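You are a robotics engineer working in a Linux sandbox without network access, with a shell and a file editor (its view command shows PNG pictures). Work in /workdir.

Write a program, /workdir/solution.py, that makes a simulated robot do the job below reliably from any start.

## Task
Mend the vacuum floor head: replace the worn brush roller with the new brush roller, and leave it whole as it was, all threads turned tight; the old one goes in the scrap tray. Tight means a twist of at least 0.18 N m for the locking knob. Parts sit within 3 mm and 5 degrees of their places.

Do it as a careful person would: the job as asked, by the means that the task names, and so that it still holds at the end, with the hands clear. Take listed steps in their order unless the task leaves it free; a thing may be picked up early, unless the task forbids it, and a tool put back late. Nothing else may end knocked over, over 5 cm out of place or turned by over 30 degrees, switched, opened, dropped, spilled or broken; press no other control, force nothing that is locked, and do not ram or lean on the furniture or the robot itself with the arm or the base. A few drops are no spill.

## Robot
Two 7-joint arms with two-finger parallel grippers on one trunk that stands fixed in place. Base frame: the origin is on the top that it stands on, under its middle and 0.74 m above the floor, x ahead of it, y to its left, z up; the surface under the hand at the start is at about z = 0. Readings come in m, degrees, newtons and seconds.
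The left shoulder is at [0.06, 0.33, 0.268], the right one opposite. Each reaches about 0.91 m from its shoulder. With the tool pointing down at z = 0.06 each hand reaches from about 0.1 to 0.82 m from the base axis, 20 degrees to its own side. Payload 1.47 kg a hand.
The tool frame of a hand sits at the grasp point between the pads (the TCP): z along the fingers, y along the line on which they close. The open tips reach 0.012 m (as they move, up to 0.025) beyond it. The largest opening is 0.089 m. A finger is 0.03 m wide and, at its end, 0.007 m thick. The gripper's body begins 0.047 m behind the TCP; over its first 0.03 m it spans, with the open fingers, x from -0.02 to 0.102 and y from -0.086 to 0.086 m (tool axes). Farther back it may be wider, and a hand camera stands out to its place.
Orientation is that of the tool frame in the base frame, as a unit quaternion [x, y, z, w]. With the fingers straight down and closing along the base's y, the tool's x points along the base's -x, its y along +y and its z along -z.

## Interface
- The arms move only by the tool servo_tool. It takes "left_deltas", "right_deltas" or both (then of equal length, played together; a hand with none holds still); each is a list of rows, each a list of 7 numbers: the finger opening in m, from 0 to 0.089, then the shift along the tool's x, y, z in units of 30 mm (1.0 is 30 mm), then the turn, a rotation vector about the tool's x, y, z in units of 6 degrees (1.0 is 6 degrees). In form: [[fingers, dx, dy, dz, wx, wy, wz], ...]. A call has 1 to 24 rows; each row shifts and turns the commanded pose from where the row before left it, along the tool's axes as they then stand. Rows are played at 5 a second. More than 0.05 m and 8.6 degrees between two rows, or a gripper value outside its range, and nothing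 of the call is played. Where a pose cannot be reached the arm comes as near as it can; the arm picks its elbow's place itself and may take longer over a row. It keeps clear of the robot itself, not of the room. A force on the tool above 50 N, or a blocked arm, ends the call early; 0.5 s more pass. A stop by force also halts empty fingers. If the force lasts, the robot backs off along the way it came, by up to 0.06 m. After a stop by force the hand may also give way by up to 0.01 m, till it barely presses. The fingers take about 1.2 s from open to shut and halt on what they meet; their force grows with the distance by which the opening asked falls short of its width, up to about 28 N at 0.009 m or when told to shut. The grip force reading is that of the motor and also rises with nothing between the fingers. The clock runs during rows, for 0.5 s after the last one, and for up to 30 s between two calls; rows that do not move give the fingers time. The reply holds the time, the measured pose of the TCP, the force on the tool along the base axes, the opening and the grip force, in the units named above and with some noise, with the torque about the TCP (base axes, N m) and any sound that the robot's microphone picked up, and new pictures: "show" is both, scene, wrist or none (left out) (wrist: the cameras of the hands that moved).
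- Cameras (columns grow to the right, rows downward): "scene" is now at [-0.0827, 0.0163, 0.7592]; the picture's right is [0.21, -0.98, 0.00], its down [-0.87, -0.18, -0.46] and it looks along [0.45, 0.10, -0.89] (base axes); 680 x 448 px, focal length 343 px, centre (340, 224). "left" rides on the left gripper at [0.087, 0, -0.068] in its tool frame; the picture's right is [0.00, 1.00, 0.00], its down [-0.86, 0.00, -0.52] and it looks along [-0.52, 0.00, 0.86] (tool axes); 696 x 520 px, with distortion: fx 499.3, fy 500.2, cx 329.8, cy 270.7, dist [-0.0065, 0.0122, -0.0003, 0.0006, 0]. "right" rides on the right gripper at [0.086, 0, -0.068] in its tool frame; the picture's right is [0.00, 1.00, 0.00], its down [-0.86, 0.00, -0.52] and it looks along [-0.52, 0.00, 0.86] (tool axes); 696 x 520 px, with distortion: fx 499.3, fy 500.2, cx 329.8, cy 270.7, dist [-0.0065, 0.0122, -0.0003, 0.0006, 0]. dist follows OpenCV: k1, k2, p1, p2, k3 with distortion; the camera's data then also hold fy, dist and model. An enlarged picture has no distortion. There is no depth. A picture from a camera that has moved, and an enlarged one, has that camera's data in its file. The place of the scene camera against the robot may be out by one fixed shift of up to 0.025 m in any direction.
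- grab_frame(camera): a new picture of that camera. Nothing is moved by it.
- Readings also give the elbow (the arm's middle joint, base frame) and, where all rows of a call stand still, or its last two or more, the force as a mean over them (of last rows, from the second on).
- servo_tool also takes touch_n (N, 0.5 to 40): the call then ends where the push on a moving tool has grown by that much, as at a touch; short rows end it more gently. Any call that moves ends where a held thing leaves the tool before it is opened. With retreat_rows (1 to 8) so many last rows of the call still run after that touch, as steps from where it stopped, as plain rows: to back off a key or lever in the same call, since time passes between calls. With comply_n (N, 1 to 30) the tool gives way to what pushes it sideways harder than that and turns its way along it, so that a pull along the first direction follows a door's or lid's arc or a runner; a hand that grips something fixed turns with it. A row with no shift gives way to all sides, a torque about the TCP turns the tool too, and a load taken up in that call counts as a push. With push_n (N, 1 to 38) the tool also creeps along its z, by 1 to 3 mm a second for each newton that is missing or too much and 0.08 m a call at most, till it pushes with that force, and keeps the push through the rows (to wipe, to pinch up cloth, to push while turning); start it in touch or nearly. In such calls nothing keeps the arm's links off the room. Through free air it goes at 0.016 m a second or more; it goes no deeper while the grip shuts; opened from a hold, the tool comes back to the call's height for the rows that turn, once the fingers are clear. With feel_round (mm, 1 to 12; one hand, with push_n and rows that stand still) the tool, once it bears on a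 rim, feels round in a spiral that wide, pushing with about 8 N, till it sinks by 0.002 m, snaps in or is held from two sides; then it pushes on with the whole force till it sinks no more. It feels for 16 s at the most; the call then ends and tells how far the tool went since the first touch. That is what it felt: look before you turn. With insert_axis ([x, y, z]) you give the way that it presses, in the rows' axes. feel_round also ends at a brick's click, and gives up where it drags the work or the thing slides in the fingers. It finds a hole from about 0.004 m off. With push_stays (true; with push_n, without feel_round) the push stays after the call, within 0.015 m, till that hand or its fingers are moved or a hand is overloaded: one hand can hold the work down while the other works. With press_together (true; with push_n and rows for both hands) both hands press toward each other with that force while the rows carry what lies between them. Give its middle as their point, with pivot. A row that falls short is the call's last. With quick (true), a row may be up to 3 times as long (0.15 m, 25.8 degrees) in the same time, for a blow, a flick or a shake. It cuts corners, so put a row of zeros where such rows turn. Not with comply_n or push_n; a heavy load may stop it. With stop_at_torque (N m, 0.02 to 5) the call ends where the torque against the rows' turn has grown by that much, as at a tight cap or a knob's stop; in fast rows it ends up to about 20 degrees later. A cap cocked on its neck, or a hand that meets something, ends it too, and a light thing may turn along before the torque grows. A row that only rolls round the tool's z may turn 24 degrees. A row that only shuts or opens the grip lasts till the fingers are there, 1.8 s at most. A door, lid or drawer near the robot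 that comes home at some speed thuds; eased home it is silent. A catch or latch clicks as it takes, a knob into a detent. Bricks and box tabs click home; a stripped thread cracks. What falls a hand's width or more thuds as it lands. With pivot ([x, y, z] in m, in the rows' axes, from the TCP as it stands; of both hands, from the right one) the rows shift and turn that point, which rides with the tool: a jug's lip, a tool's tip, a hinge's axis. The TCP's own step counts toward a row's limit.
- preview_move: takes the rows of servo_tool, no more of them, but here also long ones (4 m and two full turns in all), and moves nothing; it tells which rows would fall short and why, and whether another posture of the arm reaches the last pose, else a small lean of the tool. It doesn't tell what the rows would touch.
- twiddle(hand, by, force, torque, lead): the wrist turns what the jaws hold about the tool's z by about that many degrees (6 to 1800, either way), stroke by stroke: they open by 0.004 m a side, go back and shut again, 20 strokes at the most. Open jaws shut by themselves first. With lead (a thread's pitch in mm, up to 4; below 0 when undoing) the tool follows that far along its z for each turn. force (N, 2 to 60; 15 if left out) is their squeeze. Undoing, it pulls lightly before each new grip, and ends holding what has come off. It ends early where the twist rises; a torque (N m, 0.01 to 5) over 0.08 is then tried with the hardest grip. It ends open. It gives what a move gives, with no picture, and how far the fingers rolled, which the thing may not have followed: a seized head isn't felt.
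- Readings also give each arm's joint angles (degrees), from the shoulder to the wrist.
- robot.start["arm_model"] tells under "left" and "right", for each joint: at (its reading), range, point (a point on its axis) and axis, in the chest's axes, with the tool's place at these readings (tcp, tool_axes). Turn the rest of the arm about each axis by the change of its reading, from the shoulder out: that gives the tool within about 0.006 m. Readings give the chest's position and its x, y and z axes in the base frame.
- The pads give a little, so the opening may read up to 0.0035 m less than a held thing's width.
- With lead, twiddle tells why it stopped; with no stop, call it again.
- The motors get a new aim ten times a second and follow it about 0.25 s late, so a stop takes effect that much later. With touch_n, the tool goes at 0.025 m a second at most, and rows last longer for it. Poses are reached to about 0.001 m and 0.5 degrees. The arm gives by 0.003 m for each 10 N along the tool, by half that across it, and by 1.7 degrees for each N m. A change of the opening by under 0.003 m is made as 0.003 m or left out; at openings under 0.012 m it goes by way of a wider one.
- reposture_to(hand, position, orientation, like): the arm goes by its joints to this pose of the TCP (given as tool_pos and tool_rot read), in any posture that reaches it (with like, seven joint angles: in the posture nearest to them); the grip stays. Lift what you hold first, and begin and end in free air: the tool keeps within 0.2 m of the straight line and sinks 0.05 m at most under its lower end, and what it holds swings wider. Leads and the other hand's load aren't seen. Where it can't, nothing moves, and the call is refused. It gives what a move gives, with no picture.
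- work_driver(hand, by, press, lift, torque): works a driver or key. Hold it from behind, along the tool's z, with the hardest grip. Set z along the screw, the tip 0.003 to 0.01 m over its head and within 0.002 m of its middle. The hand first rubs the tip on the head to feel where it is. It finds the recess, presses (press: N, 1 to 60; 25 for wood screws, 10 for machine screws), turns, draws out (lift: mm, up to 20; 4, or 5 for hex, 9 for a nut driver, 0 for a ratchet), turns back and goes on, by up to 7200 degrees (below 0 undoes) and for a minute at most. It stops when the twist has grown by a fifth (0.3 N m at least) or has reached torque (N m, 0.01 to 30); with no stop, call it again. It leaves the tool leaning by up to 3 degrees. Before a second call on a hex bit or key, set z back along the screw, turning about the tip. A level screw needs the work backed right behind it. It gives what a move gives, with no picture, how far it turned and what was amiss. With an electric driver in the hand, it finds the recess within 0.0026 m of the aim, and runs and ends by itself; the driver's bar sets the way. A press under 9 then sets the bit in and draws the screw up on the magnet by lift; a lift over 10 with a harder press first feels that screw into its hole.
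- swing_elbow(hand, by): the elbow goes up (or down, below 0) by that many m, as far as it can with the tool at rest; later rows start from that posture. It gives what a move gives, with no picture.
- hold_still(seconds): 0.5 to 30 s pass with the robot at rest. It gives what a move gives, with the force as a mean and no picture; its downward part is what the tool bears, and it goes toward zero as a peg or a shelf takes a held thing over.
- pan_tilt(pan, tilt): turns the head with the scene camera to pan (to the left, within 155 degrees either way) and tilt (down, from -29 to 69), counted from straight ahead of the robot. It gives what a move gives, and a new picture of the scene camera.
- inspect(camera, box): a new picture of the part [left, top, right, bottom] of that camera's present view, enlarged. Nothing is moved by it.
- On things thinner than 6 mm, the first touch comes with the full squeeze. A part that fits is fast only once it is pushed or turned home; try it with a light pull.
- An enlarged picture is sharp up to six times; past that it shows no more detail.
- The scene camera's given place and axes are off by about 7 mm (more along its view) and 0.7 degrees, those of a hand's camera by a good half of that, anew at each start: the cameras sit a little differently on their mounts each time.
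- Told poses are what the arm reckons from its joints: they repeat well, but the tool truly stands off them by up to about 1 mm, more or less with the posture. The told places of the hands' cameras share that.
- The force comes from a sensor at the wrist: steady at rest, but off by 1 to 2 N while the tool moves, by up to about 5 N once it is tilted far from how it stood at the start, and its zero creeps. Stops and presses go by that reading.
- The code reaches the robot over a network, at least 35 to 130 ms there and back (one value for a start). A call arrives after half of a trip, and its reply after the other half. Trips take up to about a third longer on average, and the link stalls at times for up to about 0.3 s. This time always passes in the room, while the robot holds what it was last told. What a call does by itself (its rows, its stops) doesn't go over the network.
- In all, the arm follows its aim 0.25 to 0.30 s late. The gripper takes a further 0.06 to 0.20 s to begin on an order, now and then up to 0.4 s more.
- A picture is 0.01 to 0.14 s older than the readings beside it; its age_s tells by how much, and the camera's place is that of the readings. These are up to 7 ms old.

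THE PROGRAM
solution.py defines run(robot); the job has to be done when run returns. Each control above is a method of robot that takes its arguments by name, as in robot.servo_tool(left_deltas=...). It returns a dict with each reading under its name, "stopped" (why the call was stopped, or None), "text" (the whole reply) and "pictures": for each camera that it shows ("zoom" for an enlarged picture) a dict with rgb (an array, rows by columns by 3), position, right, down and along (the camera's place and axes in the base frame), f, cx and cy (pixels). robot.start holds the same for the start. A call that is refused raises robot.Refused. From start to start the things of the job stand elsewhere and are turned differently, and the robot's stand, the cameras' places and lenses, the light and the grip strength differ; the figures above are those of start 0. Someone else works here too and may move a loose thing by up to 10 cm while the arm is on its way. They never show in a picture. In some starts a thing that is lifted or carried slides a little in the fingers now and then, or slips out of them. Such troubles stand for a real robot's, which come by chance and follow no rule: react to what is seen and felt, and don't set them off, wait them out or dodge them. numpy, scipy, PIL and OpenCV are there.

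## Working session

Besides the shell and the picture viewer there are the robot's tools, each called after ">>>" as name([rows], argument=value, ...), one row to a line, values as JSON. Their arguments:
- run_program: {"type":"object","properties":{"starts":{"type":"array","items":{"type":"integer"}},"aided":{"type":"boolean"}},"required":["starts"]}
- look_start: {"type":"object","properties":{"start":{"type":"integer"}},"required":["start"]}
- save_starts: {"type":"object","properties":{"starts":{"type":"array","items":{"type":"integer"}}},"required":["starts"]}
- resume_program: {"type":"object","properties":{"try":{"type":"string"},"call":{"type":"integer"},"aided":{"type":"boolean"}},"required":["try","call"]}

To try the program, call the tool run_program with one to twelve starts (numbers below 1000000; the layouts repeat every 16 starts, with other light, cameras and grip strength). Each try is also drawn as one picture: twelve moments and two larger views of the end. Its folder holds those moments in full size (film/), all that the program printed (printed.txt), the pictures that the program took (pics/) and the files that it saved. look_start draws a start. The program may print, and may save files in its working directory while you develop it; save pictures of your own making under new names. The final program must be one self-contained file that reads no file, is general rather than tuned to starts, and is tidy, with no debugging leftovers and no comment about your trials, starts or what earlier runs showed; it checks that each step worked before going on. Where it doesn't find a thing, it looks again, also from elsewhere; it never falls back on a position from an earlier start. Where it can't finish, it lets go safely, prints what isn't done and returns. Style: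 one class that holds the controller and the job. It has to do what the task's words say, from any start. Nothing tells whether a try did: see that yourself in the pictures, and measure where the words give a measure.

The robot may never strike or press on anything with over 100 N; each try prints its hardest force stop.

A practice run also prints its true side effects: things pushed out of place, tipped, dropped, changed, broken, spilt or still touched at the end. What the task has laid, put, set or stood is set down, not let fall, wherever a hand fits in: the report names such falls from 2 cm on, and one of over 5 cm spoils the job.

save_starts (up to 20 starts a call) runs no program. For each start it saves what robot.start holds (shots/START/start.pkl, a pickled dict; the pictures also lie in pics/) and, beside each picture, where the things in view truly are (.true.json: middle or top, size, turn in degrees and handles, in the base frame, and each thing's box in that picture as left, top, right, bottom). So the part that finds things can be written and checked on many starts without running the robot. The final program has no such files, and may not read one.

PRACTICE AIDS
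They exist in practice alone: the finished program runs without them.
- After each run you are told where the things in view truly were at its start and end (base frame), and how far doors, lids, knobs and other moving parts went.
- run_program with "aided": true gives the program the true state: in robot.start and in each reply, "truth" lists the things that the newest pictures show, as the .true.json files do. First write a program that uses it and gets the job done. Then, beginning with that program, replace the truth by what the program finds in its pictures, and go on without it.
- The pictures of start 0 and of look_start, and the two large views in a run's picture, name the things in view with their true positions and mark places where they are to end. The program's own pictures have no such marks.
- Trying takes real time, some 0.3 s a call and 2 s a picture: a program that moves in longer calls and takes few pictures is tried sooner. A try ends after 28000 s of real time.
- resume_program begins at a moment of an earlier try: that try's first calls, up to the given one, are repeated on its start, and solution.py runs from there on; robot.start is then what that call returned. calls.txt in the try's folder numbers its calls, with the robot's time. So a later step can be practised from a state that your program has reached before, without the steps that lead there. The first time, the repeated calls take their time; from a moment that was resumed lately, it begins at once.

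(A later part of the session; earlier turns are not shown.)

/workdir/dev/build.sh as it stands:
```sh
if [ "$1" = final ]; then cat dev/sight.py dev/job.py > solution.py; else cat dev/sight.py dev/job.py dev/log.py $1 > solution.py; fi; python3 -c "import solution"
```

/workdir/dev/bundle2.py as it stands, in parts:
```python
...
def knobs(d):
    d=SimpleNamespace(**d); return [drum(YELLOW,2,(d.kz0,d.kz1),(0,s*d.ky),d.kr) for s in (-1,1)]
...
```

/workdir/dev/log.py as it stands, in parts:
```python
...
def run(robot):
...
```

```bash
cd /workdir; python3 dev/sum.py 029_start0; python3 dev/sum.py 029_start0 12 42
```

```text
#0 t0 screw: pick@0 1K.97 1K.99 s0.0 1K.00 1K.99 s-0.1 s0.0 s0.7 s0.5 s0.9 seek@37 1K.98 1K.98[1 -0 4] 1K.98 1K.98[1 -0 4] 1K.00 1K.00 1K.38[1 -1 8] 1K.47[2 -1 5] 1K.36 1K.46 1K.54[2 -1 5] 1K.42[2 -0 5] 1K.43[1 -0 4] 1K.35[1 -0 6] 1K.34 1K.38[1 0 5] 1K.38[1 -1 6] 1K.44[2 -1 5] 1K.38 1K.46 1K.52[2 -0 5] 1K.37[2 -0 5] 1K.39[2 -0 5] 1K.35[1 -0 5] 1K.34[1 1 3] 1K.38[1 0 5] 1K.00 1K.00 1K.00 1K.00 1K.00 pick@42 1K.97[2 -2 4] 1K.94[2 -2 4] s0.0 1K.84[2 -3 4] hover@53 1K.99 he.99 s5.2 feel_@59 s-6.6 F 
   #64 !! screw: it doesnt take the thread
      park@64 1K.99 s0.5 pick@77 1K.97 1K.99 s0.1 1K.97 1K.99 s0.3 s0.6 s0.8 s-0.1 s0.5 seek@115 1K.98[0 -1 3] 1K.98[0 -1 3] 1K.00 1K.00 1K.33[1 -1 8] 1K.35[-1 -1 2] 1K.39[0 -1 5] 1K.34[1 -1 5] 1K.33[0 -1 3] 1K.37[-1 -1 4] 1K.37[-1 -1 3] 1K.39[0 -1 5] 1K.34[1 -1 5] 1K.33[0 -1 2] 1K.00 1K.00 1K.00 1K.00 1K.00 pick@120 1K.98[2 -2 3] 1K.99[2 -3 3] s0.1 1K.85[2 -3 3] hover@131 1K.99 he.72 s0.1 T twist@184 T confi@191 he.90 1K.97 END #193 t941.1
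#12 r n20 (443.9 -148.3 99.6|-179.8 0 -0.2) e0.7/0.3 F[0.0 -0.1 -0.1] Mz01 g0.026 J3,7 -11.0,24.2
#13 r n2 L (443.7 -148.2 99.7|-179.7 0.1 -0.2) e0.5/0.4 F[-0.2 -0.1 0.0] Mz0 g0.026 J3,7 -11.0,24.1
> track_held
fit 1K v1 m0.99 (446.1 -148.3 70.0|-179.7 0.1 -0.1) moved 1.9 err [ 2. -0.3 1. ]
in_hand (-0.6 0 -30.5|0 -0.1 0.1)
> lower
#14 r n2 (443.8 -148.2 69.7|-179.7 0 -0.2) e0.9/0.4 F[-0.1 0.0 0.0] Mz01 g0.026 J3,7 -10.6,23
#15 r n16 {touch_n: 3} (444.3 -147.7 30.4|179.9 0.1 -0.2) e8.0/0.1 F[-0.3 -0.1 0.7] Mz01 g0.026 J3,7 -13.7,20.3 STOP16 the force on the tool changed by as much as was ask
short -0.1
> release
#16 r n1 (444.3 -147.7 30.3|179.9 0.1 -0.2) e0.1/0 F[0.0 0.2 0.3] Mz0 g0.038 J3,7 -13.7,20.3
#17 r n3 (443.3 -147.9 70.2|179.9 0.1 -0.2) e1.0/0 F[-0.1 -0.1 0.4] Mz01 g0.038 J3,7 -14.8,22.9
> lower
#18 r n3 (451.2 -147.3 59.9|-179.8 -20.1 0.1) e1.1/0.3 F[-0.2 0.1 0.3] Mz0 g0.038 J3,7 -13.1,12.3
#19 r n10 {touch_n: 3} (451.1 -148 30.1|-179.9 -20 0.2) e0.9/0.3 F[-0.3 0.0 0.3] Mz0 g0.038 J3,7 -12.3,11.2
short 0.0
#20 r n1 (451.1 -148.1 30.1|-179.9 -20 0.2) e0.9/0.3 F[-0.1 -0.1 0.7] Mz0 g0.0255 J3,7 -12.3,11.2
#21 r n2 (450.9 -148 70.5|-179.9 -20 0.2) e1.2/0.3 F[0.0 0.1 0.3] Mz01 g0.026 J3,7 -12.9,12.9
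#22 r n11 (422.3 -147.7 60.9|180 62.1 -0.3) e1.0/0.3 F[0.0 0.3 0.2] Mz04 g0.0255 J3,7 -13.5,168.7
> lower
#23 r n1 (422.4 -148.7 39.2|-179.8 62.1 -0.2) e1.2/0.3 F[-0.4 0.3 0.0] Mz05 g0.0255 J3,7 -16.0,173.8
#24 r n6 {touch_n: 3} (422.3 -147.9 25.2|-179.8 62.1 -0.2) e3.8/0.3 F[-0.5 0.1 1.1] Mz04 g0.0255 J3,7 -9.2,175.5 STOP6 the force on the tool changed by as much as was ask
short 0.7
> release
#25 r n1 (422.3 -147.9 25.2|-179.8 62.1 -0.2) e0.0/0 F[-0.3 0.2 0.5] Mz02 g0.0375 J3,7 -9.2,175.5
#26 r n3 (422.8 -148.9 64.6|-179.9 62 -0.1) e1.3/0.2 F[-0.5 0.1 0.3] Mz03 g0.038 J3,7 -10.2,167.4
#27 r n8 (444.6 -147.3 69.9|179.7 -0.2 0.1) e0.9/0.4 F[-0.2 0.2 0.2] Mz0 g0.038 J3,7 -11.1,23.9
> lower
#28 r n3 (452.6 -147.6 66.0|179.9 -20.2 0.1) e0.8/0.2 F[-0.1 0.0 0.2] Mz01 g0.0375 J3,7 -9.9,13.7
#29 r n10 {touch_n: 3} (452 -148.3 36.1|179.9 -20.1 0.1) e0.6/0.2 F[-0.1 -0.1 0.3] Mz02 g0.0375 J3,7 -11.8,11.9
short 0.5
#30 r n1 (451.8 -148.3 35.9|179.9 -20.1 0.1) e0.5/0.2 F[-0.2 0.1 0.1] Mz01 g0.0255 J3,7 -11.8,11.9
#31 r n2 (452.2 -148.3 75.5|179.9 -20.1 0.1) e0.4/0.2 F[-0.5 0.3 -0.3] Mz0.01 g0.0255 J3,7 -12.3,13.4
#32 r n11 (423.2 -147.9 61.1|180 61.6 0) e0.1/0.4 F[-0.2 -0.1 0.1] Mz0.01 g0.0255 J3,7 -11.3,167.8
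> lower
#33 r n1 (423 -147.7 39.6|-179.7 61.6 0.3) e0.4/0.4 F[-0.5 0.4 0.2] Mz06 g0.0255 J3,7 -10.2,172.2
#34 r n6 {touch_n: 3} (423.4 -147.7 25.4|-179.7 61.6 0.3) e3.9/0.4 F[-0.6 0.2 0.5] Mz02 g0.0255 J3,7 -9.5,174.9 STOP6 the force on the tool changed by as much as was aske
short 0.9
> release
#35 r n1 (423.5 -147.8 25.4|-179.9 61.6 0.2) e0.1/0.1 F[-0.5 0.1 0.2] Mz01 g0.0375 J3,7 -9.5,174.9
#36 r n3 (423.5 -148.6 65.4|-179.7 61.5 0.3) e0.9/0.1 F[-0.4 0.3 0.6] Mz04 g0.0375 J3,7 -10.5,166.6
#37 r n8 (443.8 -147.5 69.9|179.5 0.1 0.2) e0.5/0.5 F[0.0 0.0 0.1] Mz0.01 g0.0375 J3,7 -11.6,24.3
> seek 1K
#38 r n4 (442.8 -148.7 170.4|179.5 0.3 0.1) e1.4/0.6 F[-0.2 -0.1 -0.1] Mz0 g0.0887 J3,7 -11.2,26.9
#39 r n10 (434.4 -166.5 284.7|-114.7 20 0.1) e1.1/0.2 F[-0.4 0.1 0.1] Mz03 g0.0887 J3,7 -27.7,-44
#40 r n2 L (434.5 -166.6 284.5|-114.9 19.9 0) e1.1/0.3 F[-0.2 0.2 0.2] Mz01 g0.0887 J3,7 -27.7,-43.9
#41 r n11 (423.8 -142.4 284.4|165 20.2 -0.5) e0.8/0.5 F[-0.5 0.1 0.0] Mz0.01 g0.0887 J3,7 9.1,54
#42 r n2 L (423.8 -142.4 284.3|165.1 20.2 -0.3) e0.9/0.4 F[-0.4 0.0 0.2] Mz0.01 g0.0887 J3,7 9.1,53.9
fit 1K v2 m0.98 (460.9 -17.8 -1.9|0 0 0) moved 3.1 err [ 1.9 1.2 -1.9]
fit 1K v2 m0.98 (445.3 -148.1 3.6|0 0 0) moved 3.8 err [ 1.3 -0.1 3.6]
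fit 1K v2 m0.98 (460.9 -17.8 -1.7|0 0 0) moved 33.5 err [ 1.9 1.2 -1.7]
fit 1K v2 m0.98 (445.3 -148 3.8|0 0 0) moved 26.4 err [ 1.3 -0. 3.8]
fit 1K v2 m0.00 (282.2 13.8 32.0|-44.2 0 0) moved 0 err [-176.8 32.8 32. ]
fit 1K v2 m0.00 (282.2 13.8 32.0|-44.2 0 0) moved 0 err [-176.8 32.8 32. ]
fit 1K v2 m0.38 (459.6 -20.4 15.2|-10.4 0 0) moved 4.5 err [ 0.6 -1.4 8.2]
fit 1K v2 m0.47 (461.1 -19.7 11.7|-22.2 0 0) moved 4.5 err [ 2.1 -0.7 4.7]
fit 1K v2 m0.36 (460.6 -17.9 6.0|58.2 0 0) moved 8.9 err [ 1.6 1.1 -1. ]
fit 1K v2 m0.46 (460.9 -17.4 7.2|96.4 0 0) moved 8.5 err [1.9 1.6 0.2]
fit 1K v2 m0.54 (461.1 -19.7 11.9|127.9 0 0) moved 4.4 err [ 2.1 -0.7 4.9]
fit 1K v2 m0.42 (445.7 -148.1 11.6|4.7 0 0) moved 1.9 err [ 1.7 -0.1 4.6]
fit 1K v2 m0.43 (445.4 -148.1 11.2|2.6 0 0) moved 1.9 err [ 1.4 -0.1 4.2]
fit 1K v2 m0.35 (445.2 -148.2 13.2|41.2 0 0) moved 1.4 err [ 1.2 -0.2 6.2]
fit 1K v2 m0.34 (444.7 -147.5 7.8|99.2 0 0) moved 4.8 err [0.7 0.5 0.8]
fit 1K v2 m0.38 (445.2 -147.9 12.3|137.5 0 0) moved 1.2 err [1.2 0.1 5.3]
fit 1K v2 m0.38 (459.7 -19.8 13.1|-12 0 0) moved 31.9 err [ 0.7 -0.8 6.1]
fit 1K v2 m0.44 (461.2 -19.8 12.2|-21.5 0 0) moved 32.6 err [ 2.2 -0.8 5.2]
fit 1K v2 m0.38 (460.6 -18.1 6.7|59.5 0 0) moved 38.4 err [ 1.6 0.9 -0.3]
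fit 1K v2 m0.46 (460.9 -17.5 7.5|96.5 0 0) moved 37.8 err [1.9 1.5 0.5]
fit 1K v2 m0.52 (461.1 -19.5 11.7|126.1 0 0) moved 33.2 err [ 2.1 -0.5 4.7]
fit 1K v2 m0.37 (446 -148.1 11.6|4.4 0 0) moved 30.9 err [ 2. -0.1 4.6]
fit 1K v2 m0.39 (445.6 -148.1 12.0|3.8 0 0) moved 30.6 err [ 1.6 -0.1 5. ]
fit 1K v2 m0.35 (445 -148.4 12.1|43.3 0 0) moved 30.6 err [ 1. -0.4 5.1]
fit 1K v2 m0.34 (444.9 -147.2 10.3|98.2 0 0) moved 32.4 err [0.9 0.8 3.3]
fit 1K v2 m0.38 (445.3 -148 12.3|137.1 0 0) moved 30.4 err [1.3 0. 5.3]
fit 1K v2 m0.00 (282.2 13.8 32.0|-44.2 0 0) moved 0 err [-176.8 32.8 25. ]
fit 1K v2 m0.00 (282.2 13.8 32.0|-44.2 0 0) moved 0 err [-176.8 32.8 25. ]
fit 1K v2 m0.00 (282.2 13.8 32.0|0.8 0 0) moved 0 err [-176.8 32.8 25. ]
fit 1K v2 m0.00 (282.2 13.8 32.0|45.8 0 0) moved 0 err [-176.8 32.8 25. ]
fit 1K v2 m0.00 (282.2 13.8 32.0|90.8 0 0) moved 0 err [-176.8 32.8 25. ]
> pick 1K
```

View /workdir/runs/029_start0/film.png

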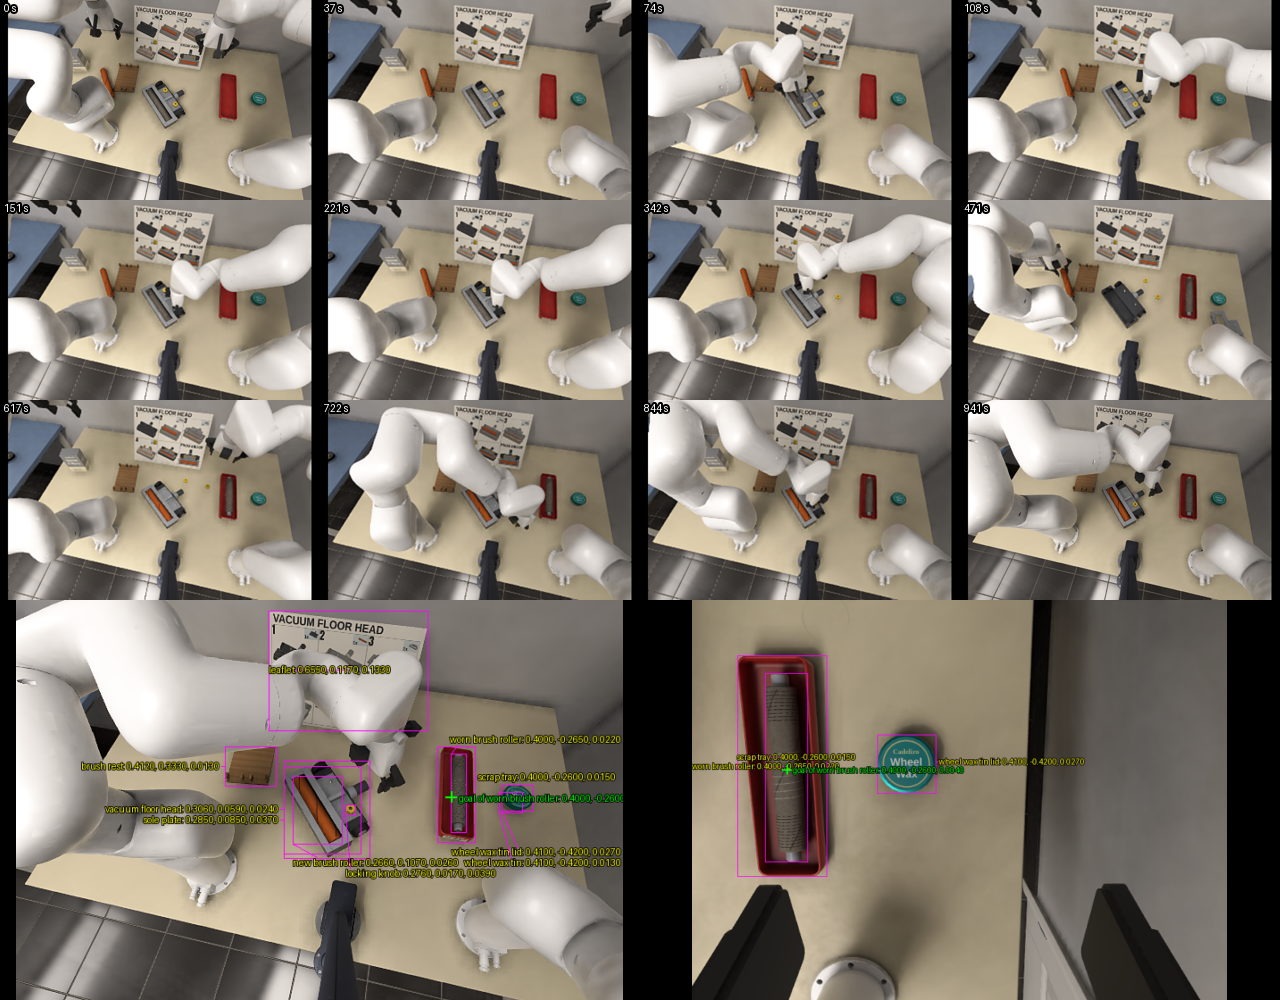

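```bash
cd /workdir && cat > dev/xf.py <<'EOF'
AUDIT=1
def go(J, px):
    J.knobs[0].upside_down = True
    J.run()
EOF
sed -i "s/print(''.join(l\[:150\].rstrip() + '\\\\n' for l in L\[-3:\]) if 'go' not in globals() else '')/print(''.join(l[:150].rstrip() + '\\\\n' for l in L[-2:]))/" dev/log.py; tail -2 dev/log.py; sh dev/build.sh dev/xf.py
```

```text
        L = [l for l in open('log.txt') if not l.startswith((' ', '>'))]
        print(''.join(l[:150].rstrip() + '\n' for l in L[-2:]))
```

>>> run_program(starts=[17,18,19,21,22,23,24,26,27,28,29,30], aided=true)

```text
start 17: the program ran to its end; ended at 1084 s after 603 calls; force stops 0; side effects: none; picture: runs/030_start17/film.png
truly, at the start (base frame, m): vacuum floor head middle [0.396, 0.097, 0.024], turned -99.0 degrees; new brush roller middle [0.239, 0.385, 0.024], turned 102.0 degrees; sole plate middle [0.363, 0.102, 0.037], turned -99.0 degrees; locking knob middle [0.416, 0.145, 0.039], turned -99.0 degrees; locking knob middle [0.401, 0.046, 0.039], turned -99.0 degrees; worn brush roller middle [0.334, 0.107, 0.026], turned -99.0 degrees; scrap tray top [0.4, -0.26, 0.004], turned -90.0 degrees; brush rest middle [0.266, 0.317, 0.013], turned -91.0 degrees; scrap tray middle [0.4, -0.26, 0.015], turned -90.0 degrees; leaflet middle [0.66, 0.199, 0.133], turned -91.0 degrees
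truly, at the end (base frame, m): vacuum floor head middle [0.384, 0.104, 0.024], turned -106.0 degrees; new brush roller middle [0.323, 0.12, 0.026], turned -106.0 degrees; sole plate middle [0.351, 0.112, 0.037], turned -106.0 degrees; locking knob middle [0.409, 0.148, 0.039], turned -108.0 degrees; locking knob middle [0.382, 0.052, 0.039], turned 21.0 degrees; worn brush roller middle [0.4, -0.264, 0.022], turned 180.0 degrees; scrap tray top [0.4, -0.26, 0.004], turned -90.0 degrees; brush rest middle [0.266, 0.317, 0.013], turned -91.0 degrees; leaflet middle [0.66, 0.199, 0.133], turned -91.0 degrees; wheel wax tin lid middle [0.41, -0.42, 0.027], turned -90.0 degrees; wheel wax tin middle [0.41, -0.42, 0.013], turned -90.0 degrees; scrap tray middle [0.4, -0.26, 0.015], turned -90.0 degrees
While trying to screw the first locking knob on tight: it doesn't take the thread
The floor head is mended.

start 18: the program ran to its end; ended at 1141 s after 611 calls; force stops 0; side effects: none; picture: runs/030_start18/film.png
truly, at the start (base frame, m): vacuum floor head middle [0.301, 0.09, 0.024], turned -133.0 degrees; new brush roller middle [0.37, 0.495, 0.018], turned -154.0 degrees; sole plate middle [0.277, 0.113, 0.037], turned -133.0 degrees; locking knob middle [0.345, 0.118, 0.039], turned -133.0 degrees; locking knob middle [0.276, 0.045, 0.039], turned -133.0 degrees; worn brush roller middle [0.255, 0.133, 0.026], turned -133.0 degrees; scrap tray top [0.4, -0.26, 0.004], turned -90.0 degrees; leaflet middle [0.61, 0.039, 0.133], turned -86.0 degrees; brush rest middle [0.39, 0.335, 0.013], turned -90.0 degrees; scrap tray middle [0.4, -0.26, 0.015], turned -90.0 degrees; motor filters box middle [0.43, 0.64, 0.07], turned -78.0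 degrees
truly, at the end (base frame, m): vacuum floor head middle [0.298, 0.086, 0.024], turned -133.0 degrees; new brush roller middle [0.253, 0.128, 0.026], turned 47.0 degrees; sole plate middle [0.274, 0.109, 0.037], turned -133.0 degrees; locking knob middle [0.341, 0.114, 0.039], turned 117.0 degrees; locking knob middle [0.273, 0.041, 0.039], turned 161.0 degrees; worn brush roller middle [0.401, -0.255, 0.022], turned -180.0 degrees; scrap tray top [0.4, -0.26, 0.004], turned -90.0 degrees; brush rest middle [0.39, 0.335, 0.013], turned -90.0 degrees; leaflet middle [0.61, 0.039, 0.133], turned -86.0 degrees; scrap tray middle [0.4, -0.26, 0.015], turned -90.0 degrees; motor filters box middle [0.43, 0.64, 0.07], turned -78.0 degrees
While trying to screw the first locking knob on tight: the first locking knob isn't where it was
The floor head is mended.

start 19: the program ran to its end; ended at 1141 s after 605 calls; force stops 0; side effects: none; picture: runs/030_start19/film.png
truly, at the start (base frame, m): vacuum floor head middle [0.308, 0.078, 0.024], turned -128.0 degrees; sole plate middle [0.282, 0.099, 0.037], turned -128.0 degrees; locking knob middle [0.349, 0.11, 0.039], turned -128.0 degrees; locking knob middle [0.287, 0.031, 0.039], turned -128.0 degrees; worn brush roller middle [0.258, 0.117, 0.026], turned -128.0 degrees; scrap tray top [0.35, -0.26, 0.004], turned -90.0 degrees; motor filters box middle [0.38, 0.64, 0.07], turned -78.0 degrees; scrap tray middle [0.35, -0.26, 0.015], turned -90.0 degrees; brush rest middle [0.34, 0.335, 0.013], turned -90.0 degrees; leaflet middle [0.622, 0.147, 0.133], turned -90.0 degrees; wheel wax tin lid middle [0.36, -0.42, 0.027], turned -90.0 degrees; wheel wax tin middle [0.36,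 -0.42, 0.013], turned -90.0 degrees
truly, at the end (base frame, m): vacuum floor head middle [0.307, 0.077, 0.024], turned -135.0 degrees; new brush roller middle [0.262, 0.121, 0.026], turned -135.0 degrees; sole plate middle [0.283, 0.101, 0.037], turned -135.0 degrees; locking knob middle [0.351, 0.104, 0.039], turned -63.0 degrees; locking knob middle [0.281, 0.033, 0.039], turned -131.0 degrees; worn brush roller middle [0.35, -0.265, 0.022], turned 180.0 degrees; scrap tray top [0.35, -0.26, 0.004], turned -90.0 degrees; brush rest middle [0.34, 0.335, 0.013], turned -90.0 degrees; leaflet middle [0.622, 0.147, 0.133], turned -90.0 degrees; scrap tray middle [0.35, -0.26, 0.015], turned -90.0 degrees; motor filters box middle [0.38, 0.64, 0.07], turned -78.0 degrees
While trying to screw the second locking knob on tight: the second locking knob isn't where it was
The floor head is mended.

start 21: the program ran to its end; ended at 1180 s after 600 calls; force stops 0; side effects: none; picture: runs/030_start21/film.png
truly, at the start (base frame, m): vacuum floor head middle [0.189, 0.065, 0.024], turned -86.0 degrees; new brush roller middle [0.381, 0.202, 0.022], turned 103.0 degrees; sole plate middle [0.155, 0.062, 0.037], turned -86.0 degrees; locking knob middle [0.197, 0.115, 0.039], turned -86.0 degrees; locking knob middle [0.205, 0.016, 0.039], turned -86.0 degrees; worn brush roller middle [0.126, 0.06, 0.026], turned -86.0 degrees; scrap tray top [0.35, -0.26, 0.004], turned -90.0 degrees; leaflet middle [0.579, 0.104, 0.133], turned -92.0 degrees; scrap tray middle [0.35, -0.26, 0.015], turned -90.0 degrees; brush rest middle [0.325, 0.306, 0.013], turned -85.0 degrees; wheel wax tin lid middle [0.36, -0.42, 0.027], turned -90.0 degrees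; wheel wax tin middle [0.36, -0.42, 0.013], turned -90.0 degrees
truly, at the end (base frame, m): vacuum floor head middle [0.181, 0.067, 0.024], turned -97.0 degrees; new brush roller middle [0.118, 0.075, 0.026], turned -97.0 degrees; sole plate middle [0.148, 0.071, 0.037], turned -98.0 degrees; locking knob middle [0.199, 0.115, 0.039], turned 172.0 degrees; locking knob middle [0.187, 0.016, 0.039], turned 171.0 degrees; worn brush roller middle [0.35, -0.256, 0.022], turned 0.0 degrees; scrap tray top [0.35, -0.26, 0.004], turned -90.0 degrees; brush rest middle [0.325, 0.306, 0.013], turned -85.0 degrees; leaflet middle [0.579, 0.104, 0.133], turned -92.0 degrees; motor filters box middle [0.38, 0.64, 0.07], turned -78.0 degrees; scrap tray middle [0.35, -0.26, 0.015], turned -90.0 degrees
While trying to screw the first locking knob on tight: it doesn't take the thread
The floor head is mended.

start 22: the program ran to its end; ended at 1163 s after 616 calls; force stops 0; side effects: none; picture: runs/030_start22/film.png
truly, at the start (base frame, m): vacuum floor head middle [0.2, 0.099, 0.024], turned -66.0 degrees; new brush roller middle [0.341, 0.471, 0.018], turned 148.0 degrees; sole plate middle [0.17, 0.085, 0.037], turned -66.0 degrees; locking knob middle [0.191, 0.15, 0.039], turned -66.0 degrees; locking knob middle [0.232, 0.059, 0.039], turned -66.0 degrees; worn brush roller middle [0.143, 0.073, 0.026], turned -66.0 degrees; scrap tray top [0.3, -0.26, 0.004], turned -90.0 degrees; leaflet middle [0.574, 0.087, 0.133], turned -89.0 degrees; brush rest middle [0.29, 0.335, 0.013], turned -90.0 degrees; motor filters box middle [0.33, 0.64, 0.07], turned -78.0 degrees; scrap tray middle [0.3, -0.26, 0.015], turned -90.0 degrees
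truly, at the end (base frame, m): vacuum floor head middle [0.191, 0.094, 0.024], turned -71.0 degrees; new brush roller middle [0.132, 0.074, 0.026], turned 110.0 degrees; sole plate middle [0.159, 0.084, 0.037], turned -71.0 degrees; locking knob middle [0.186, 0.146, 0.039], turned 173.0 degrees; locking knob middle [0.22, 0.051, 0.039], turned -12.0 degrees; worn brush roller middle [0.298, -0.255, 0.022], turned 0.0 degrees; scrap tray top [0.3, -0.26, 0.004], turned -90.0 degrees; brush rest middle [0.29, 0.335, 0.013], turned -90.0 degrees; leaflet middle [0.574, 0.087, 0.133], turned -89.0 degrees; motor filters box middle [0.33, 0.64, 0.07], turned -78.0 degrees; scrap tray middle [0.3, -0.26, 0.015], turned -90.0 degrees
While trying to screw the first locking knob on tight: it doesn't take the thread
The floor head is mended.

start 23: the program ran to its end; ended at 1135 s after 610 calls; force stops 0; side effects: none; picture: runs/030_start23/film.png
truly, at the start (base frame, m): vacuum floor head middle [0.234, 0.079, 0.024], turned -81.0 degrees; new brush roller middle [0.371, 0.403, 0.023], turned -113.0 degrees; sole plate middle [0.201, 0.074, 0.037], turned -81.0 degrees; locking knob middle [0.238, 0.131, 0.039], turned -81.0 degrees; locking knob middle [0.255, 0.032, 0.039], turned -81.0 degrees; worn brush roller middle [0.172, 0.069, 0.026], turned -81.0 degrees; scrap tray top [0.3, -0.26, 0.004], turned -90.0 degrees; leaflet middle [0.56, 0.085, 0.133], turned -87.0 degrees; brush rest middle [0.296, 0.337, 0.013], turned -101.0 degrees; motor filters box middle [0.33, 0.64, 0.07], turned -78.0 degrees; scrap tray middle [0.3, -0.26, 0.015], turned -90.0 degrees
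truly, at the end (base frame, m): vacuum floor head middle [0.241, 0.084, 0.024], turned -80.0 degrees; new brush roller middle [0.179, 0.073, 0.026], turned 100.0 degrees; sole plate middle [0.209, 0.079, 0.037], turned -80.0 degrees; locking knob middle [0.245, 0.135, 0.039], turned -172.0 degrees; locking knob middle [0.262, 0.037, 0.039], turned -90.0 degrees; worn brush roller middle [0.3, -0.256, 0.022], turned 0.0 degrees; scrap tray top [0.3, -0.26, 0.004], turned -90.0 degrees; brush rest middle [0.296, 0.337, 0.013], turned -101.0 degrees; leaflet middle [0.56, 0.085, 0.133], turned -87.0 degrees; motor filters box middle [0.33, 0.64, 0.07], turned -78.0 degrees; scrap tray middle [0.3, -0.26, 0.015], turned -90.0 degrees
While trying to screw the first locking knob on tight: it doesn't take the thread
The floor head is mended.

start 24: the program ran to its end; ended at 1036 s after 574 calls; force stops 0; side effects: none; picture: runs/030_start24/film.png
truly, at the start (base frame, m): vacuum floor head middle [0.313, -0.375, 0.024], turned -55.0 degrees; new brush roller middle [0.241, 0.099, 0.022], turned 84.0 degrees; sole plate middle [0.285, -0.394, 0.037], turned -55.0 degrees; locking knob middle [0.294, -0.327, 0.039], turned -55.0 degrees; locking knob middle [0.352, -0.409, 0.039], turned -55.0 degrees; worn brush roller middle [0.261, -0.411, 0.026], turned -55.0 degrees; scrap tray top [0.35, -0.61, 0.004], turned -90.0 degrees; brush rest middle [0.275, 0.002, 0.013], turned -60.0 degrees; wheel wax tin lid middle [0.36, -0.77, 0.027], turned -90.0 degrees; wheel wax tin middle [0.36, -0.77, 0.013], turned -90.0 degrees; leaflet middle [0.585, -0.307, 0.133], turned -91.0 degrees; scrap tray middle [0.35, -0.61, 0.015], turned -90.0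 degrees; motor filters box middle [0.38, 0.29, 0.07], turned -78.0 degrees
truly, at the end (base frame, m): vacuum floor head middle [0.311, -0.366, 0.024], turned -55.0 degrees; new brush roller middle [0.26, -0.403, 0.026], turned -55.0 degrees; sole plate middle [0.284, -0.385, 0.037], turned -54.0 degrees; locking knob middle [0.292, -0.318, 0.039], turned 101.0 degrees; locking knob middle [0.35, -0.399, 0.039], turned 157.0 degrees; worn brush roller middle [0.351, -0.604, 0.022], turned 0.0 degrees; scrap tray top [0.35, -0.61, 0.004], turned -90.0 degrees; leaflet middle [0.585, -0.307, 0.133], turned -91.0 degrees; scrap tray middle [0.35, -0.61, 0.015], turned -90.0 degrees; brush rest middle [0.275, 0.002, 0.013], turned -60.0 degrees; motor filters box middle [0.38, 0.29, 0.07], turned -78.0 degrees
While trying to screw the first locking knob on tight: it doesn't take the thread
The floor head is mended.

start 26: the program ran to its end; ended at 1338 s after 671 calls; force stops 0; side effects: none; picture: runs/030_start26/film.png
truly, at the start (base frame, m): vacuum floor head middle [0.193, 0.066, 0.024], turned -86.0 degrees; new brush roller middle [0.355, 0.421, 0.018], turned 173.0 degrees; sole plate middle [0.16, 0.063, 0.037], turned -86.0 degrees; locking knob middle [0.202, 0.117, 0.039], turned -86.0 degrees; locking knob middle [0.209, 0.017, 0.039], turned -86.0 degrees; worn brush roller middle [0.13, 0.061, 0.026], turned -86.0 degrees; scrap tray top [0.35, -0.31, 0.004], turned -90.0 degrees; leaflet middle [0.484, -0.032, 0.133], turned -89.0 degrees; motor filters box middle [0.38, 0.59, 0.07], turned -78.0 degrees; brush rest middle [0.34, 0.285, 0.013], turned -90.0 degrees; scrap tray middle [0.35, -0.31, 0.015],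 turned -90.0 degrees
truly, at the end (base frame, m): vacuum floor head middle [0.193, 0.069, 0.024], turned -89.0 degrees; new brush roller middle [0.13, 0.067, 0.026], turned 91.0 degrees; sole plate middle [0.16, 0.068, 0.037], turned -89.0 degrees; locking knob middle [0.205, 0.119, 0.039], turned -158.0 degrees; locking knob middle [0.206, 0.019, 0.039], turned -50.0 degrees; worn brush roller middle [0.35, -0.31, 0.022], turned 0.0 degrees; scrap tray top [0.35, -0.31, 0.004], turned -90.0 degrees; brush rest middle [0.34, 0.285, 0.013], turned -90.0 degrees; leaflet middle [0.484, -0.032, 0.133], turned -89.0 degrees; motor filters box middle [0.38, 0.59, 0.07], turned -78.0 degrees
While trying to screw the first locking knob on tight: it doesn't take the thread
The floor head is mended.

start 27: the program ran to its end; ended at 724 s after 436 calls; force stops 0; side effects: none; picture: runs/030_start27/film.png
truly, at the start (base frame, m): vacuum floor head middle [0.309, 0.067, 0.024], turned -128.0 degrees; new brush roller middle [0.296, 0.47, 0.018], turned 5.0 degrees; sole plate middle [0.283, 0.087, 0.037], turned -128.0 degrees; locking knob middle [0.35, 0.098, 0.039], turned -128.0 degrees; locking knob middle [0.288, 0.02, 0.039], turned -128.0 degrees; worn brush roller middle [0.26, 0.106, 0.026], turned -128.0 degrees; scrap tray top [0.4, -0.26, 0.004], turned -90.0 degrees; leaflet middle [0.577, 0.02, 0.133], turned -90.0 degrees; brush rest middle [0.39, 0.335, 0.013], turned -90.0 degrees; scrap tray middle [0.4, -0.26, 0.015], turned -90.0 degrees; motor filters box middle [0.43, 0.64, 0.07], turned -78.0 degrees
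truly, at the end (base frame, m): vacuum floor head middle [0.307, 0.065, 0.024], turned -126.0 degrees; new brush roller middle [0.257, 0.102, 0.026], turned 54.0 degrees; sole plate middle [0.232, -0.464, 0.009], turned 15.0 degrees; locking knob middle [0.383, -0.099, 0.007], turned 85.0 degrees; locking knob middle [0.253, -0.132, 0.007], turned -70.0 degrees; worn brush roller middle [0.398, -0.256, 0.022], turned 180.0 degrees; scrap tray top [0.4, -0.26, 0.004], turned -90.0 degrees; motor filters box middle [0.43, 0.64, 0.07], turned -78.0 degrees; wheel wax tin lid middle [0.41, -0.42, 0.027], turned -90.0 degrees; wheel wax tin middle [0.41, -0.42, 0.013], turned -90.0 degrees; brush rest middle [0.39, 0.335, 0.013], turned -90.0 degrees
While trying to put the sole plate back: the hand doesn't get there
Not done: put the sole plate back; screw the first locking knob on tight; screw the second locking knob on tight

start 28: the program ran to its end; ended at 1290 s after 671 calls; force stops 0; side effects: none; picture: runs/030_start28/film.png
truly, at the start (base frame, m): vacuum floor head middle [0.248, 0.191, 0.024], turned -99.0 degrees; new brush roller middle [0.416, 0.541, 0.021], turned -167.0 degrees; sole plate middle [0.215, 0.196, 0.037], turned -99.0 degrees; locking knob middle [0.268, 0.238, 0.039], turned -99.0 degrees; locking knob middle [0.252, 0.139, 0.039], turned -99.0 degrees; worn brush roller middle [0.185, 0.201, 0.026], turned -99.0 degrees; scrap tray top [0.43, 0.115, 0.004], turned 180.0 degrees; brush rest middle [0.358, 0.456, 0.013], turned -104.0 degrees; scrap tray middle [0.43, 0.115, 0.015], turned 180.0 degrees; motor filters box middle [0.43, 0.74, 0.07], turned -78.0 degrees; leaflet middle [0.627, 0.239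, 0.133], turned -83.0 degrees
truly, at the end (base frame, m): vacuum floor head middle [0.251, 0.19, 0.024], turned -107.0 degrees; new brush roller middle [0.192, 0.208, 0.026], turned -107.0 degrees; sole plate middle [0.219, 0.201, 0.037], turned -107.0 degrees; locking knob middle [0.278, 0.234, 0.039], turned 130.0 degrees; locking knob middle [0.248, 0.139, 0.039], turned 131.0 degrees; worn brush roller middle [0.427, 0.115, 0.022], turned 90.0 degrees; scrap tray top [0.43, 0.115, 0.004], turned 180.0 degrees; scrap tray middle [0.43, 0.115, 0.015], turned 180.0 degrees; brush rest middle [0.358, 0.456, 0.013], turned -104.0 degrees; leaflet middle [0.627, 0.238, 0.133], turned -83.0 degrees; motor filters box middle [0.43, 0.74, 0.07], turned -78.0 degrees
While trying to screw the first locking knob on tight: it doesn't take the thread
The floor head is mended.

start 29: the program ran to its end; ended at 1352 s after 701 calls; force stops 0; side effects: none; picture: runs/030_start29/film.png
truly, at the start (base frame, m): vacuum floor head middle [0.252, 0.055, 0.024], turned -127.0 degrees; new brush roller middle [0.432, 0.421, 0.024], turned -81.0 degrees; sole plate middle [0.225, 0.075, 0.037], turned -127.0 degrees; locking knob middle [0.292, 0.087, 0.039], turned -127.0 degrees; locking knob middle [0.232, 0.007, 0.039], turned -127.0 degrees; worn brush roller middle [0.201, 0.092, 0.026], turned -127.0 degrees; scrap tray top [0.4, -0.26, 0.004], turned -90.0 degrees; brush rest middle [0.422, 0.351, 0.013], turned -107.0 degrees; motor filters box middle [0.43, 0.64, 0.07], turned -78.0 degrees; leaflet middle [0.557, 0.028, 0.133], turned -94.0 degrees; scrap tray middle [0.4, -0.26, 0.015], turned -90.0 degrees; wheel wax tin lid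 middle [0.41, -0.42, 0.027], turned -90.0 degrees
truly, at the end (base frame, m): vacuum floor head middle [0.248, 0.059, 0.024], turned -129.0 degrees; new brush roller middle [0.199, 0.099, 0.026], turned 51.0 degrees; sole plate middle [0.221, 0.08, 0.037], turned -129.0 degrees; locking knob middle [0.289, 0.09, 0.039], turned 86.0 degrees; locking knob middle [0.226, 0.012, 0.039], turned 52.0 degrees; worn brush roller middle [0.4, -0.265, 0.022], turned -180.0 degrees; scrap tray top [0.4, -0.26, 0.004], turned -90.0 degrees; leaflet middle [0.557, 0.028, 0.133], turned -94.0 degrees; brush rest middle [0.422, 0.351, 0.013], turned -107.0 degrees; scrap tray middle [0.4, -0.26, 0.015], turned -90.0 degrees; motor filters box middle [0.43, 0.64, 0.07], turned -78.0 degrees
While trying to screw the first locking knob on tight: it doesn't take the thread
The floor head is mended.

start 30: the program ran to its end; ended at 1118 s after 586 calls; force stops 0; side effects: none; picture: runs/030_start30/film.png
truly, at the start (base frame, m): vacuum floor head middle [0.257, 0.061, 0.024], turned -115.0 degrees; new brush roller middle [0.137, 0.444, 0.018], turned -9.0 degrees; sole plate middle [0.227, 0.075, 0.037], turned -115.0 degrees; locking knob middle [0.289, 0.101, 0.039], turned -115.0 degrees; locking knob middle [0.248, 0.01, 0.039], turned -115.0 degrees; worn brush roller middle [0.2, 0.087, 0.026], turned -115.0 degrees; scrap tray top [0.3, -0.26, 0.004], turned -90.0 degrees; leaflet middle [0.519, 0.176, 0.133], turned -90.0 degrees; brush rest middle [0.29, 0.335, 0.013], turned -90.0 degrees; motor filters box middle [0.33, 0.64, 0.07], turned -78.0 degrees; scrap tray middle [0.3, -0.26, 0.015], turned -90.0 degrees
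truly, at the end (base frame, m): vacuum floor head middle [0.251, 0.055, 0.024], turned -124.0 degrees; new brush roller middle [0.199, 0.091, 0.026], turned 56.0 degrees; sole plate middle [0.223, 0.073, 0.037], turned -124.0 degrees; locking knob middle [0.289, 0.09, 0.039], turned -127.0 degrees; locking knob middle [0.233, 0.007, 0.039], turned -91.0 degrees; worn brush roller middle [0.299, -0.255, 0.022], turned -180.0 degrees; scrap tray top [0.3, -0.26, 0.004], turned -90.0 degrees; leaflet middle [0.52, 0.177, 0.133], turned -90.0 degrees; brush rest middle [0.29, 0.335, 0.013], turned -90.0 degrees; scrap tray middle [0.3, -0.26, 0.015], turned -90.0 degrees; motor filters box middle [0.33, 0.64, 0.07], turned -78.0 degrees
While trying to screw the first locking knob on tight: it doesn't take the thread
The floor head is mended.
```

```bash
cd /workdir; for s in 17 18 19 21 22 23 24 26 27 28 29 30; do echo "== $s"; grep -n "^While\|^Not" runs/030_start$s/log.txt | cut -c1-150 | uniq -f1 -c | head -8; grep AUDIT runs/030_start$s/log.txt; done; python3 dev/sum.py 030_start27 | tail -32 | cut -c1-260
```

```text
== 17
      1 616:While trying to screw the first locking knob on tight: it doesn't take the thread
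  AUDIT [0.24, 0.15, 0.19, 0.12, 0.06, 0.04, 0.01, -0.01, 0.02]
  AUDIT [0.13, 0.08, 0.04, 0.13, 0.24, 0.24, 0.16, 0.12, 0.1]
== 18
      1 607:While trying to screw the first locking knob on tight: it doesn't take the thread
      1 636:While trying to screw the first locking knob on tight: the first locking knob isn't where it was
  AUDIT [0.07, 0.03, 0.13, 0.22, 0.22, 0.17, 0.12, 0.06, 0.04]
  AUDIT [0.32, 0.26, 0.22, 0.17, 0.06, 0.07, 0.05, 0.03, 0.04]
== 19
      1 619:While trying to screw the first locking knob on tight: it doesn't take the thread
      1 842:While trying to screw the second locking knob on tight: the second locking knob isn't where it was
  AUDIT [0.11, 0.06, 0.04, 0.16, 0.25, 0.21, 0.08, 0.06, 0.04]
  AUDIT [0.18, 0.12, 0.12, 0.01, 0.11, 0.28, 0.27, 0.27, 0.15]
== 21
      1 638:While trying to screw the first locking knob on tight: it doesn't take the thread
  AUDIT [0.27, 0.33, 0.25, 0.23, 0.14, 0.15, 0.08, 0.05, 0.18]
  AUDIT [0.18, 0.14, 0.13, 0.07, 0.05, 0.22, 0.24, 0.16, 0.12]
== 22
      1 384:While trying to put the worn roller in the scrap tray: the worn brush roller doesn't sit in its place
      1 647:While trying to screw the first locking knob on tight: it doesn't take the thread
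  AUDIT [0.32, 0.27, 0.26, 0.24, 0.12, 0.14, 0.0, -0.03, 0.27]
  AUDIT [0.12, 0.27, 0.22, 0.22, 0.1, 0.1, 0.03, 0.03, 0.04]
== 23
      1 583:While trying to screw the first locking knob on tight: the first locking knob isn't where it was
      1 650:While trying to screw the first locking knob on tight: it doesn't take the thread
  AUDIT [0.13, 0.07, -0.07, 0.11, 0.19, 0.21, 0.08, 0.09, 0.03]
  AUDIT [0.29, 0.26, 0.24, 0.18, 0.16, 0.12, 0.1, 0.04, 0.04]
== 24
      1 604:While trying to screw the first locking knob on tight: it doesn't take the thread
  AUDIT [0.16, 0.13, 0.08, -0.04, 0.05, 0.27, 0.35, 0.25, 0.22]
  AUDIT [0.14, 0.28, 0.29, 0.23, 0.16, 0.11, 0.08, 0.05, 0.04]
== 26
      1 338:While trying to take off the sole plate: the spot isn't free
      1 417:While trying to put the worn roller in the scrap tray: the worn brush roller slipped out of the fingers
      1 576:While trying to put the sole plate back: the sole plate slipped out of the fingers
      1 701:While trying to screw the first locking knob on tight: the fingers didn't close on the first locking knob
      1 771:While trying to screw the first locking knob on tight: it doesn't take the thread
  AUDIT [0.08, 0.02, 0.04, 0.3, 0.25, 0.17, 0.15, 0.11, 0.05]
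  AUDIT [0.28, 0.2, 0.18, 0.14, 0.11, 0.03, 0.03, 0.04, 0.04]
== 27
     12 456:While trying to put the sole plate back: the hand doesn't get there
      1 703:Not done: put the sole plate back; screw the first locking knob on tight; screw the second locking knob on tight
== 28
      1 380:While trying to put the worn roller in the scrap tray: the roller is caught on the tray's rim
      1 467:While trying to lay the new roller in its seats: the new brush roller isn't where it was
      1 564:While trying to put the sole plate back: the sole plate slipped out of the fingers
      1 768:While trying to screw the first locking knob on tight: it doesn't take the thread
  AUDIT [0.1, 0.27, 0.21, 0.15, 0.11, 0.06, 0.03, 0.03, 0.04]
  AUDIT [0.17, 0.14, 0.14, 0.12, 0.06, 0.11, 0.31, 0.36, 0.31]
== 29
      1 506:While trying to screw the first locking knob on tight: the first locking knob slipped out of the fingers
      1 635:While trying to screw the first locking knob on tight: the first locking knob isn't where it was
      1 701:While trying to screw the first locking knob on tight: it doesn't take the thread
      1 775:While trying to screw the first locking knob on tight: stopped in row 7 (right hand): the held thing left the tool; the commanded pose is now the 
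      1 841:While trying to screw the first locking knob on tight: it doesn't take the thread
  AUDIT [0.26, 0.2, 0.11, 0.06, 0.04, 0.04, 0.04, 0.04, 0.04]
  AUDIT [0.2, 0.39, 0.29, 0.29, 0.19, 0.16, 0.13, 0.08, 0.06]
== 30
      1 601:While trying to screw the first locking knob on tight: it doesn't take the thread
  AUDIT [0.08, 0.03, 0.14, 0.2, 0.22, 0.16, 0.12, 0.07, 0.05]
  AUDIT [0.3, 0.26, 0.23, 0.17, 0.13, 0.13, 0.0, 0.17, 0.26]
      pick@296 pl.97 pl.94 
   #307 !! put the plate back: the hand doesnt get there
      pick@309 pl.99 pl.92 
   #320 !! put the plate back: the hand doesnt get there
      pick@324 
   #326 REFUSED reposture_to it found no way there; nothing moved
      
   #331 !! put the plate back: the hand doesnt get there
      pick@336 pl.98 pl.93 
   #347 !! put the plate back: the hand doesnt get there
      pick@351 
   #353 REFUSED reposture_to it found no way there; nothing moved
      
   #358 !! put the plate back: the hand doesnt get there
      pick@363 pl.97 pl.93 
   #374 !! put the plate back: the hand doesnt get there
      pick@378 
   #380 REFUSED reposture_to it found no way there; nothing moved
      
   #385 !! put the plate back: the hand doesnt get there
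      pick@390 pl.97 pl.92 
   #401 !! put the plate back: the hand doesnt get there
      pick@405 
   #407 REFUSED reposture_to it found no way there; nothing moved
      
   #412 !! put the plate back: the hand doesnt get there
      pick@417 pl.97 pl.91 
   #428 !! put the plate back: the hand doesnt get there
     
#430 t719.1 the hands clear: 
   #432 Not done: put the plate back; screw the 1K on tight; screw the 2K on tight
      END #432 t724.2
```

```bash
cd /workdir && cat dev/tight.py; python3 dev/tight.py 030 | cut -c1-250; python3 dev/sum.py 030_start27 296 309
```

```text
import sys,re,glob
for f in sorted(sum((glob.glob(f'/workdir/runs/{a}_start*/log.txt') for a in sys.argv[1:]),[])):
    L=open(f).read().split('\n'); out=[]; A=[l.split('AUDIT')[1] for l in L if 'AUDIT' in l]; yaw=None; seq=None; pend=None; k=0
    for l in L:
        m=re.match(r'  fit floor head v1 m(\S+) \(.*\|(\S+)',l)
        if m and float(m[1])>.4:
            if pend is not None: out.append(pend+' head%+.0f'%((float(m[2])-yaw+180)%360-180)+(' A%.2f'%max(eval(A[k])) if k<len(A) else '')); pend=None; k+=1
            yaw=float(m[2])
        if l.startswith('> twist_tight'): seq=[]
        elif seq is not None and l.startswith('  ->'): pend=' '.join(seq[:-1])+' '+l[5]; seq=None
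        elif seq is not None and '#' in l: seq.append('%d'%(100*float(re.search(r'Mz(\S+)',l)[1])))
    print(f.split('/')[-2].replace('_start',':'),' | '.join(out))
030:17 10 20 22 26 23 27 19 19 11 7 1 24 30 34 T head-1 A0.24 | 17 28 28 T head-10 A0.24
030:18 26 31 31 T head-2 A0.22 | 12 11 4 0 13 17 25 28 33 T head-1 A0.32
030:19 11 18 23 30 33 T head-2 A0.25 | 34 33 T head-8 A0.28
030:21 13 11 15 23 24 37 42 T head-5 A0.33 | 21 31 36 T head-10 A0.24
030:22 5 1 11 15 16 27 24 16 34 41 T head-3 A0.32 | 16 13 8 5 -3 18 23 28 32 T head-7 A0.27
030:23 22 28 32 T head-2 A0.21 | 28 28 T head-3 A0.29
030:24 7 19 26 27 28 25 41 38 T head-4 A0.35 | 19 16 8 13 6 22 26 31 36 T head+1 A0.29
030:26 13 19 17 25 27 35 T head-3 A0.30 | 16 23 28 23 22 17 12 9 3 21 28 T head-4 A0.28
030:27 
030:28 19 25 28 31 35 T head-6 A0.27 | 2 7 13 16 23 27 25 16 39 T head-5 A0.36
030:29 11 12 4 15 14 26 20 31 28 T head-4 A0.26 | 6 17 20 19 26 33 43 T head-2 A0.39
030:30 20 26 33 31 T head-7 A0.22 | 19 25 22 27 34 T head-3 A0.30
#296 r n5 (222.7 -431.5 169.8|105.2 -0.2 0) e0.4/0.1 F[-0.5 0.0 -0.2] Mz01 g0.0426 J3,7 17.9,27.1
> pick plate
#297 r n9 (228.1 -450.7 190.1|105.6 -0.1 -0.1) e0.2/0.3 F[-0.5 0.6 0.1] Mz0 g0.0885 J3,7 15.5,25
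#298 r repos n0 (227.7 -451 190.2|105.6 0.1 -0.1) e0.0/0 F[-0.5 0.0 -0.1] Mz0 g0.0885 J3,7 -0.1,38.8
#299 r n2 L (228 -450.8 189.9|105.6 0.1 -0.1) e0.1/0.3 F[-0.4 0.0 0.1] Mz0.01 g0.0885 J3,7 0.1,38.8
fit plate v1 m0.97 (219.5 -420.2 -28.0|105.3 0 0) moved 0.3 err [-0.4 -0.6 -0. ]
#300 r n5 (222.7 -431.4 81.3|105.2 0 0.3) e0.8/0.3 F[-0.5 0.1 -0.2] Mz0 g0.0323 J3,7 20.3,30.1
#301 r n2 L (222.6 -431.7 81.4|105.2 -0.1 0.2) e0.6/0.3 F[-0.8 -0.2 -0.1] Mz02 g0.0323 J3,7 20.1,30
fit plate v1 m0.94 (219.6 -420.2 -28.0|105.3 0 0) moved 0.2 err [-0.2 -0.5 -0. ]
> lower
#302 r n1 (222.5 -431.6 79.4|105.1 0 0.2) e17.4/0.3 F[-0.5 0.2 -0.1] Mz0 g0.0323 J3,7 23.8,27.7
TEXT ["right hand out of reach approached as far as the arm can: row 1 (row 1: the arm would meet the robots body; short by 0.017 m and 0 degrees)"]
#303 r n2 (222.5 -431.6 79.4|105.2 0 0.2) e17.4/0.2 F[-0.4 0.2 -0.1] Mz0.01 g0.0323 J3,7 23.7,27.7
#304 r n1 (222.5 -431.6 79.4|105.2 0 0.2) e17.4/0.2 F[-0.4 0.3 -0.3] Mz0 g0.0323 J3,7 23.7,27.7
TEXT ["right hand out of reach approached as far as the arm can: row 1 (row 1: the arm would meet the robots body; short by 0.017 m and 0 degrees)"]
#305 r n2 (222.5 -431.6 79.4|105.2 0 0.2) e17.4/0.2 F[-0.3 0.3 -0.4] Mz0 g0.0323 J3,7 23.7,27.7
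#306 r n1 (222.5 -431.6 79.4|105.2 0 0.2) e17.4/0.2 F[-0.4 0.2 0.0] Mz0 g0.0323 J3,7 23.7,27.7
TEXT ["right hand out of reach approached as far as the arm can: row 1 (row 1: the arm would meet the robots body; short by 0.017 m and 0 degrees)"]
#307 r n2 (222.5 -431.6 79.4|105.2 0 0.2) e17.4/0.2 F[-0.6 0.2 0.0] Mz0 g0.0323 J3,7 23.7,27.7
!! put the plate back: the hand doesnt get there
> let_go
#308 r n1 (222.5 -431.6 79.4|105.2 0 0.2) e0.0/0 F[-0.4 0.1 -0.2] Mz0 g0.0426 J3,7 23.7,27.7
#309 r n5 (222 -431.8 170.0|105.1 0 0.2) e0.5/0.1 F[-0.6 0.0 -0.2] Mz01 g0.0426 J3,7 17.1,27.8
> pick plate
```

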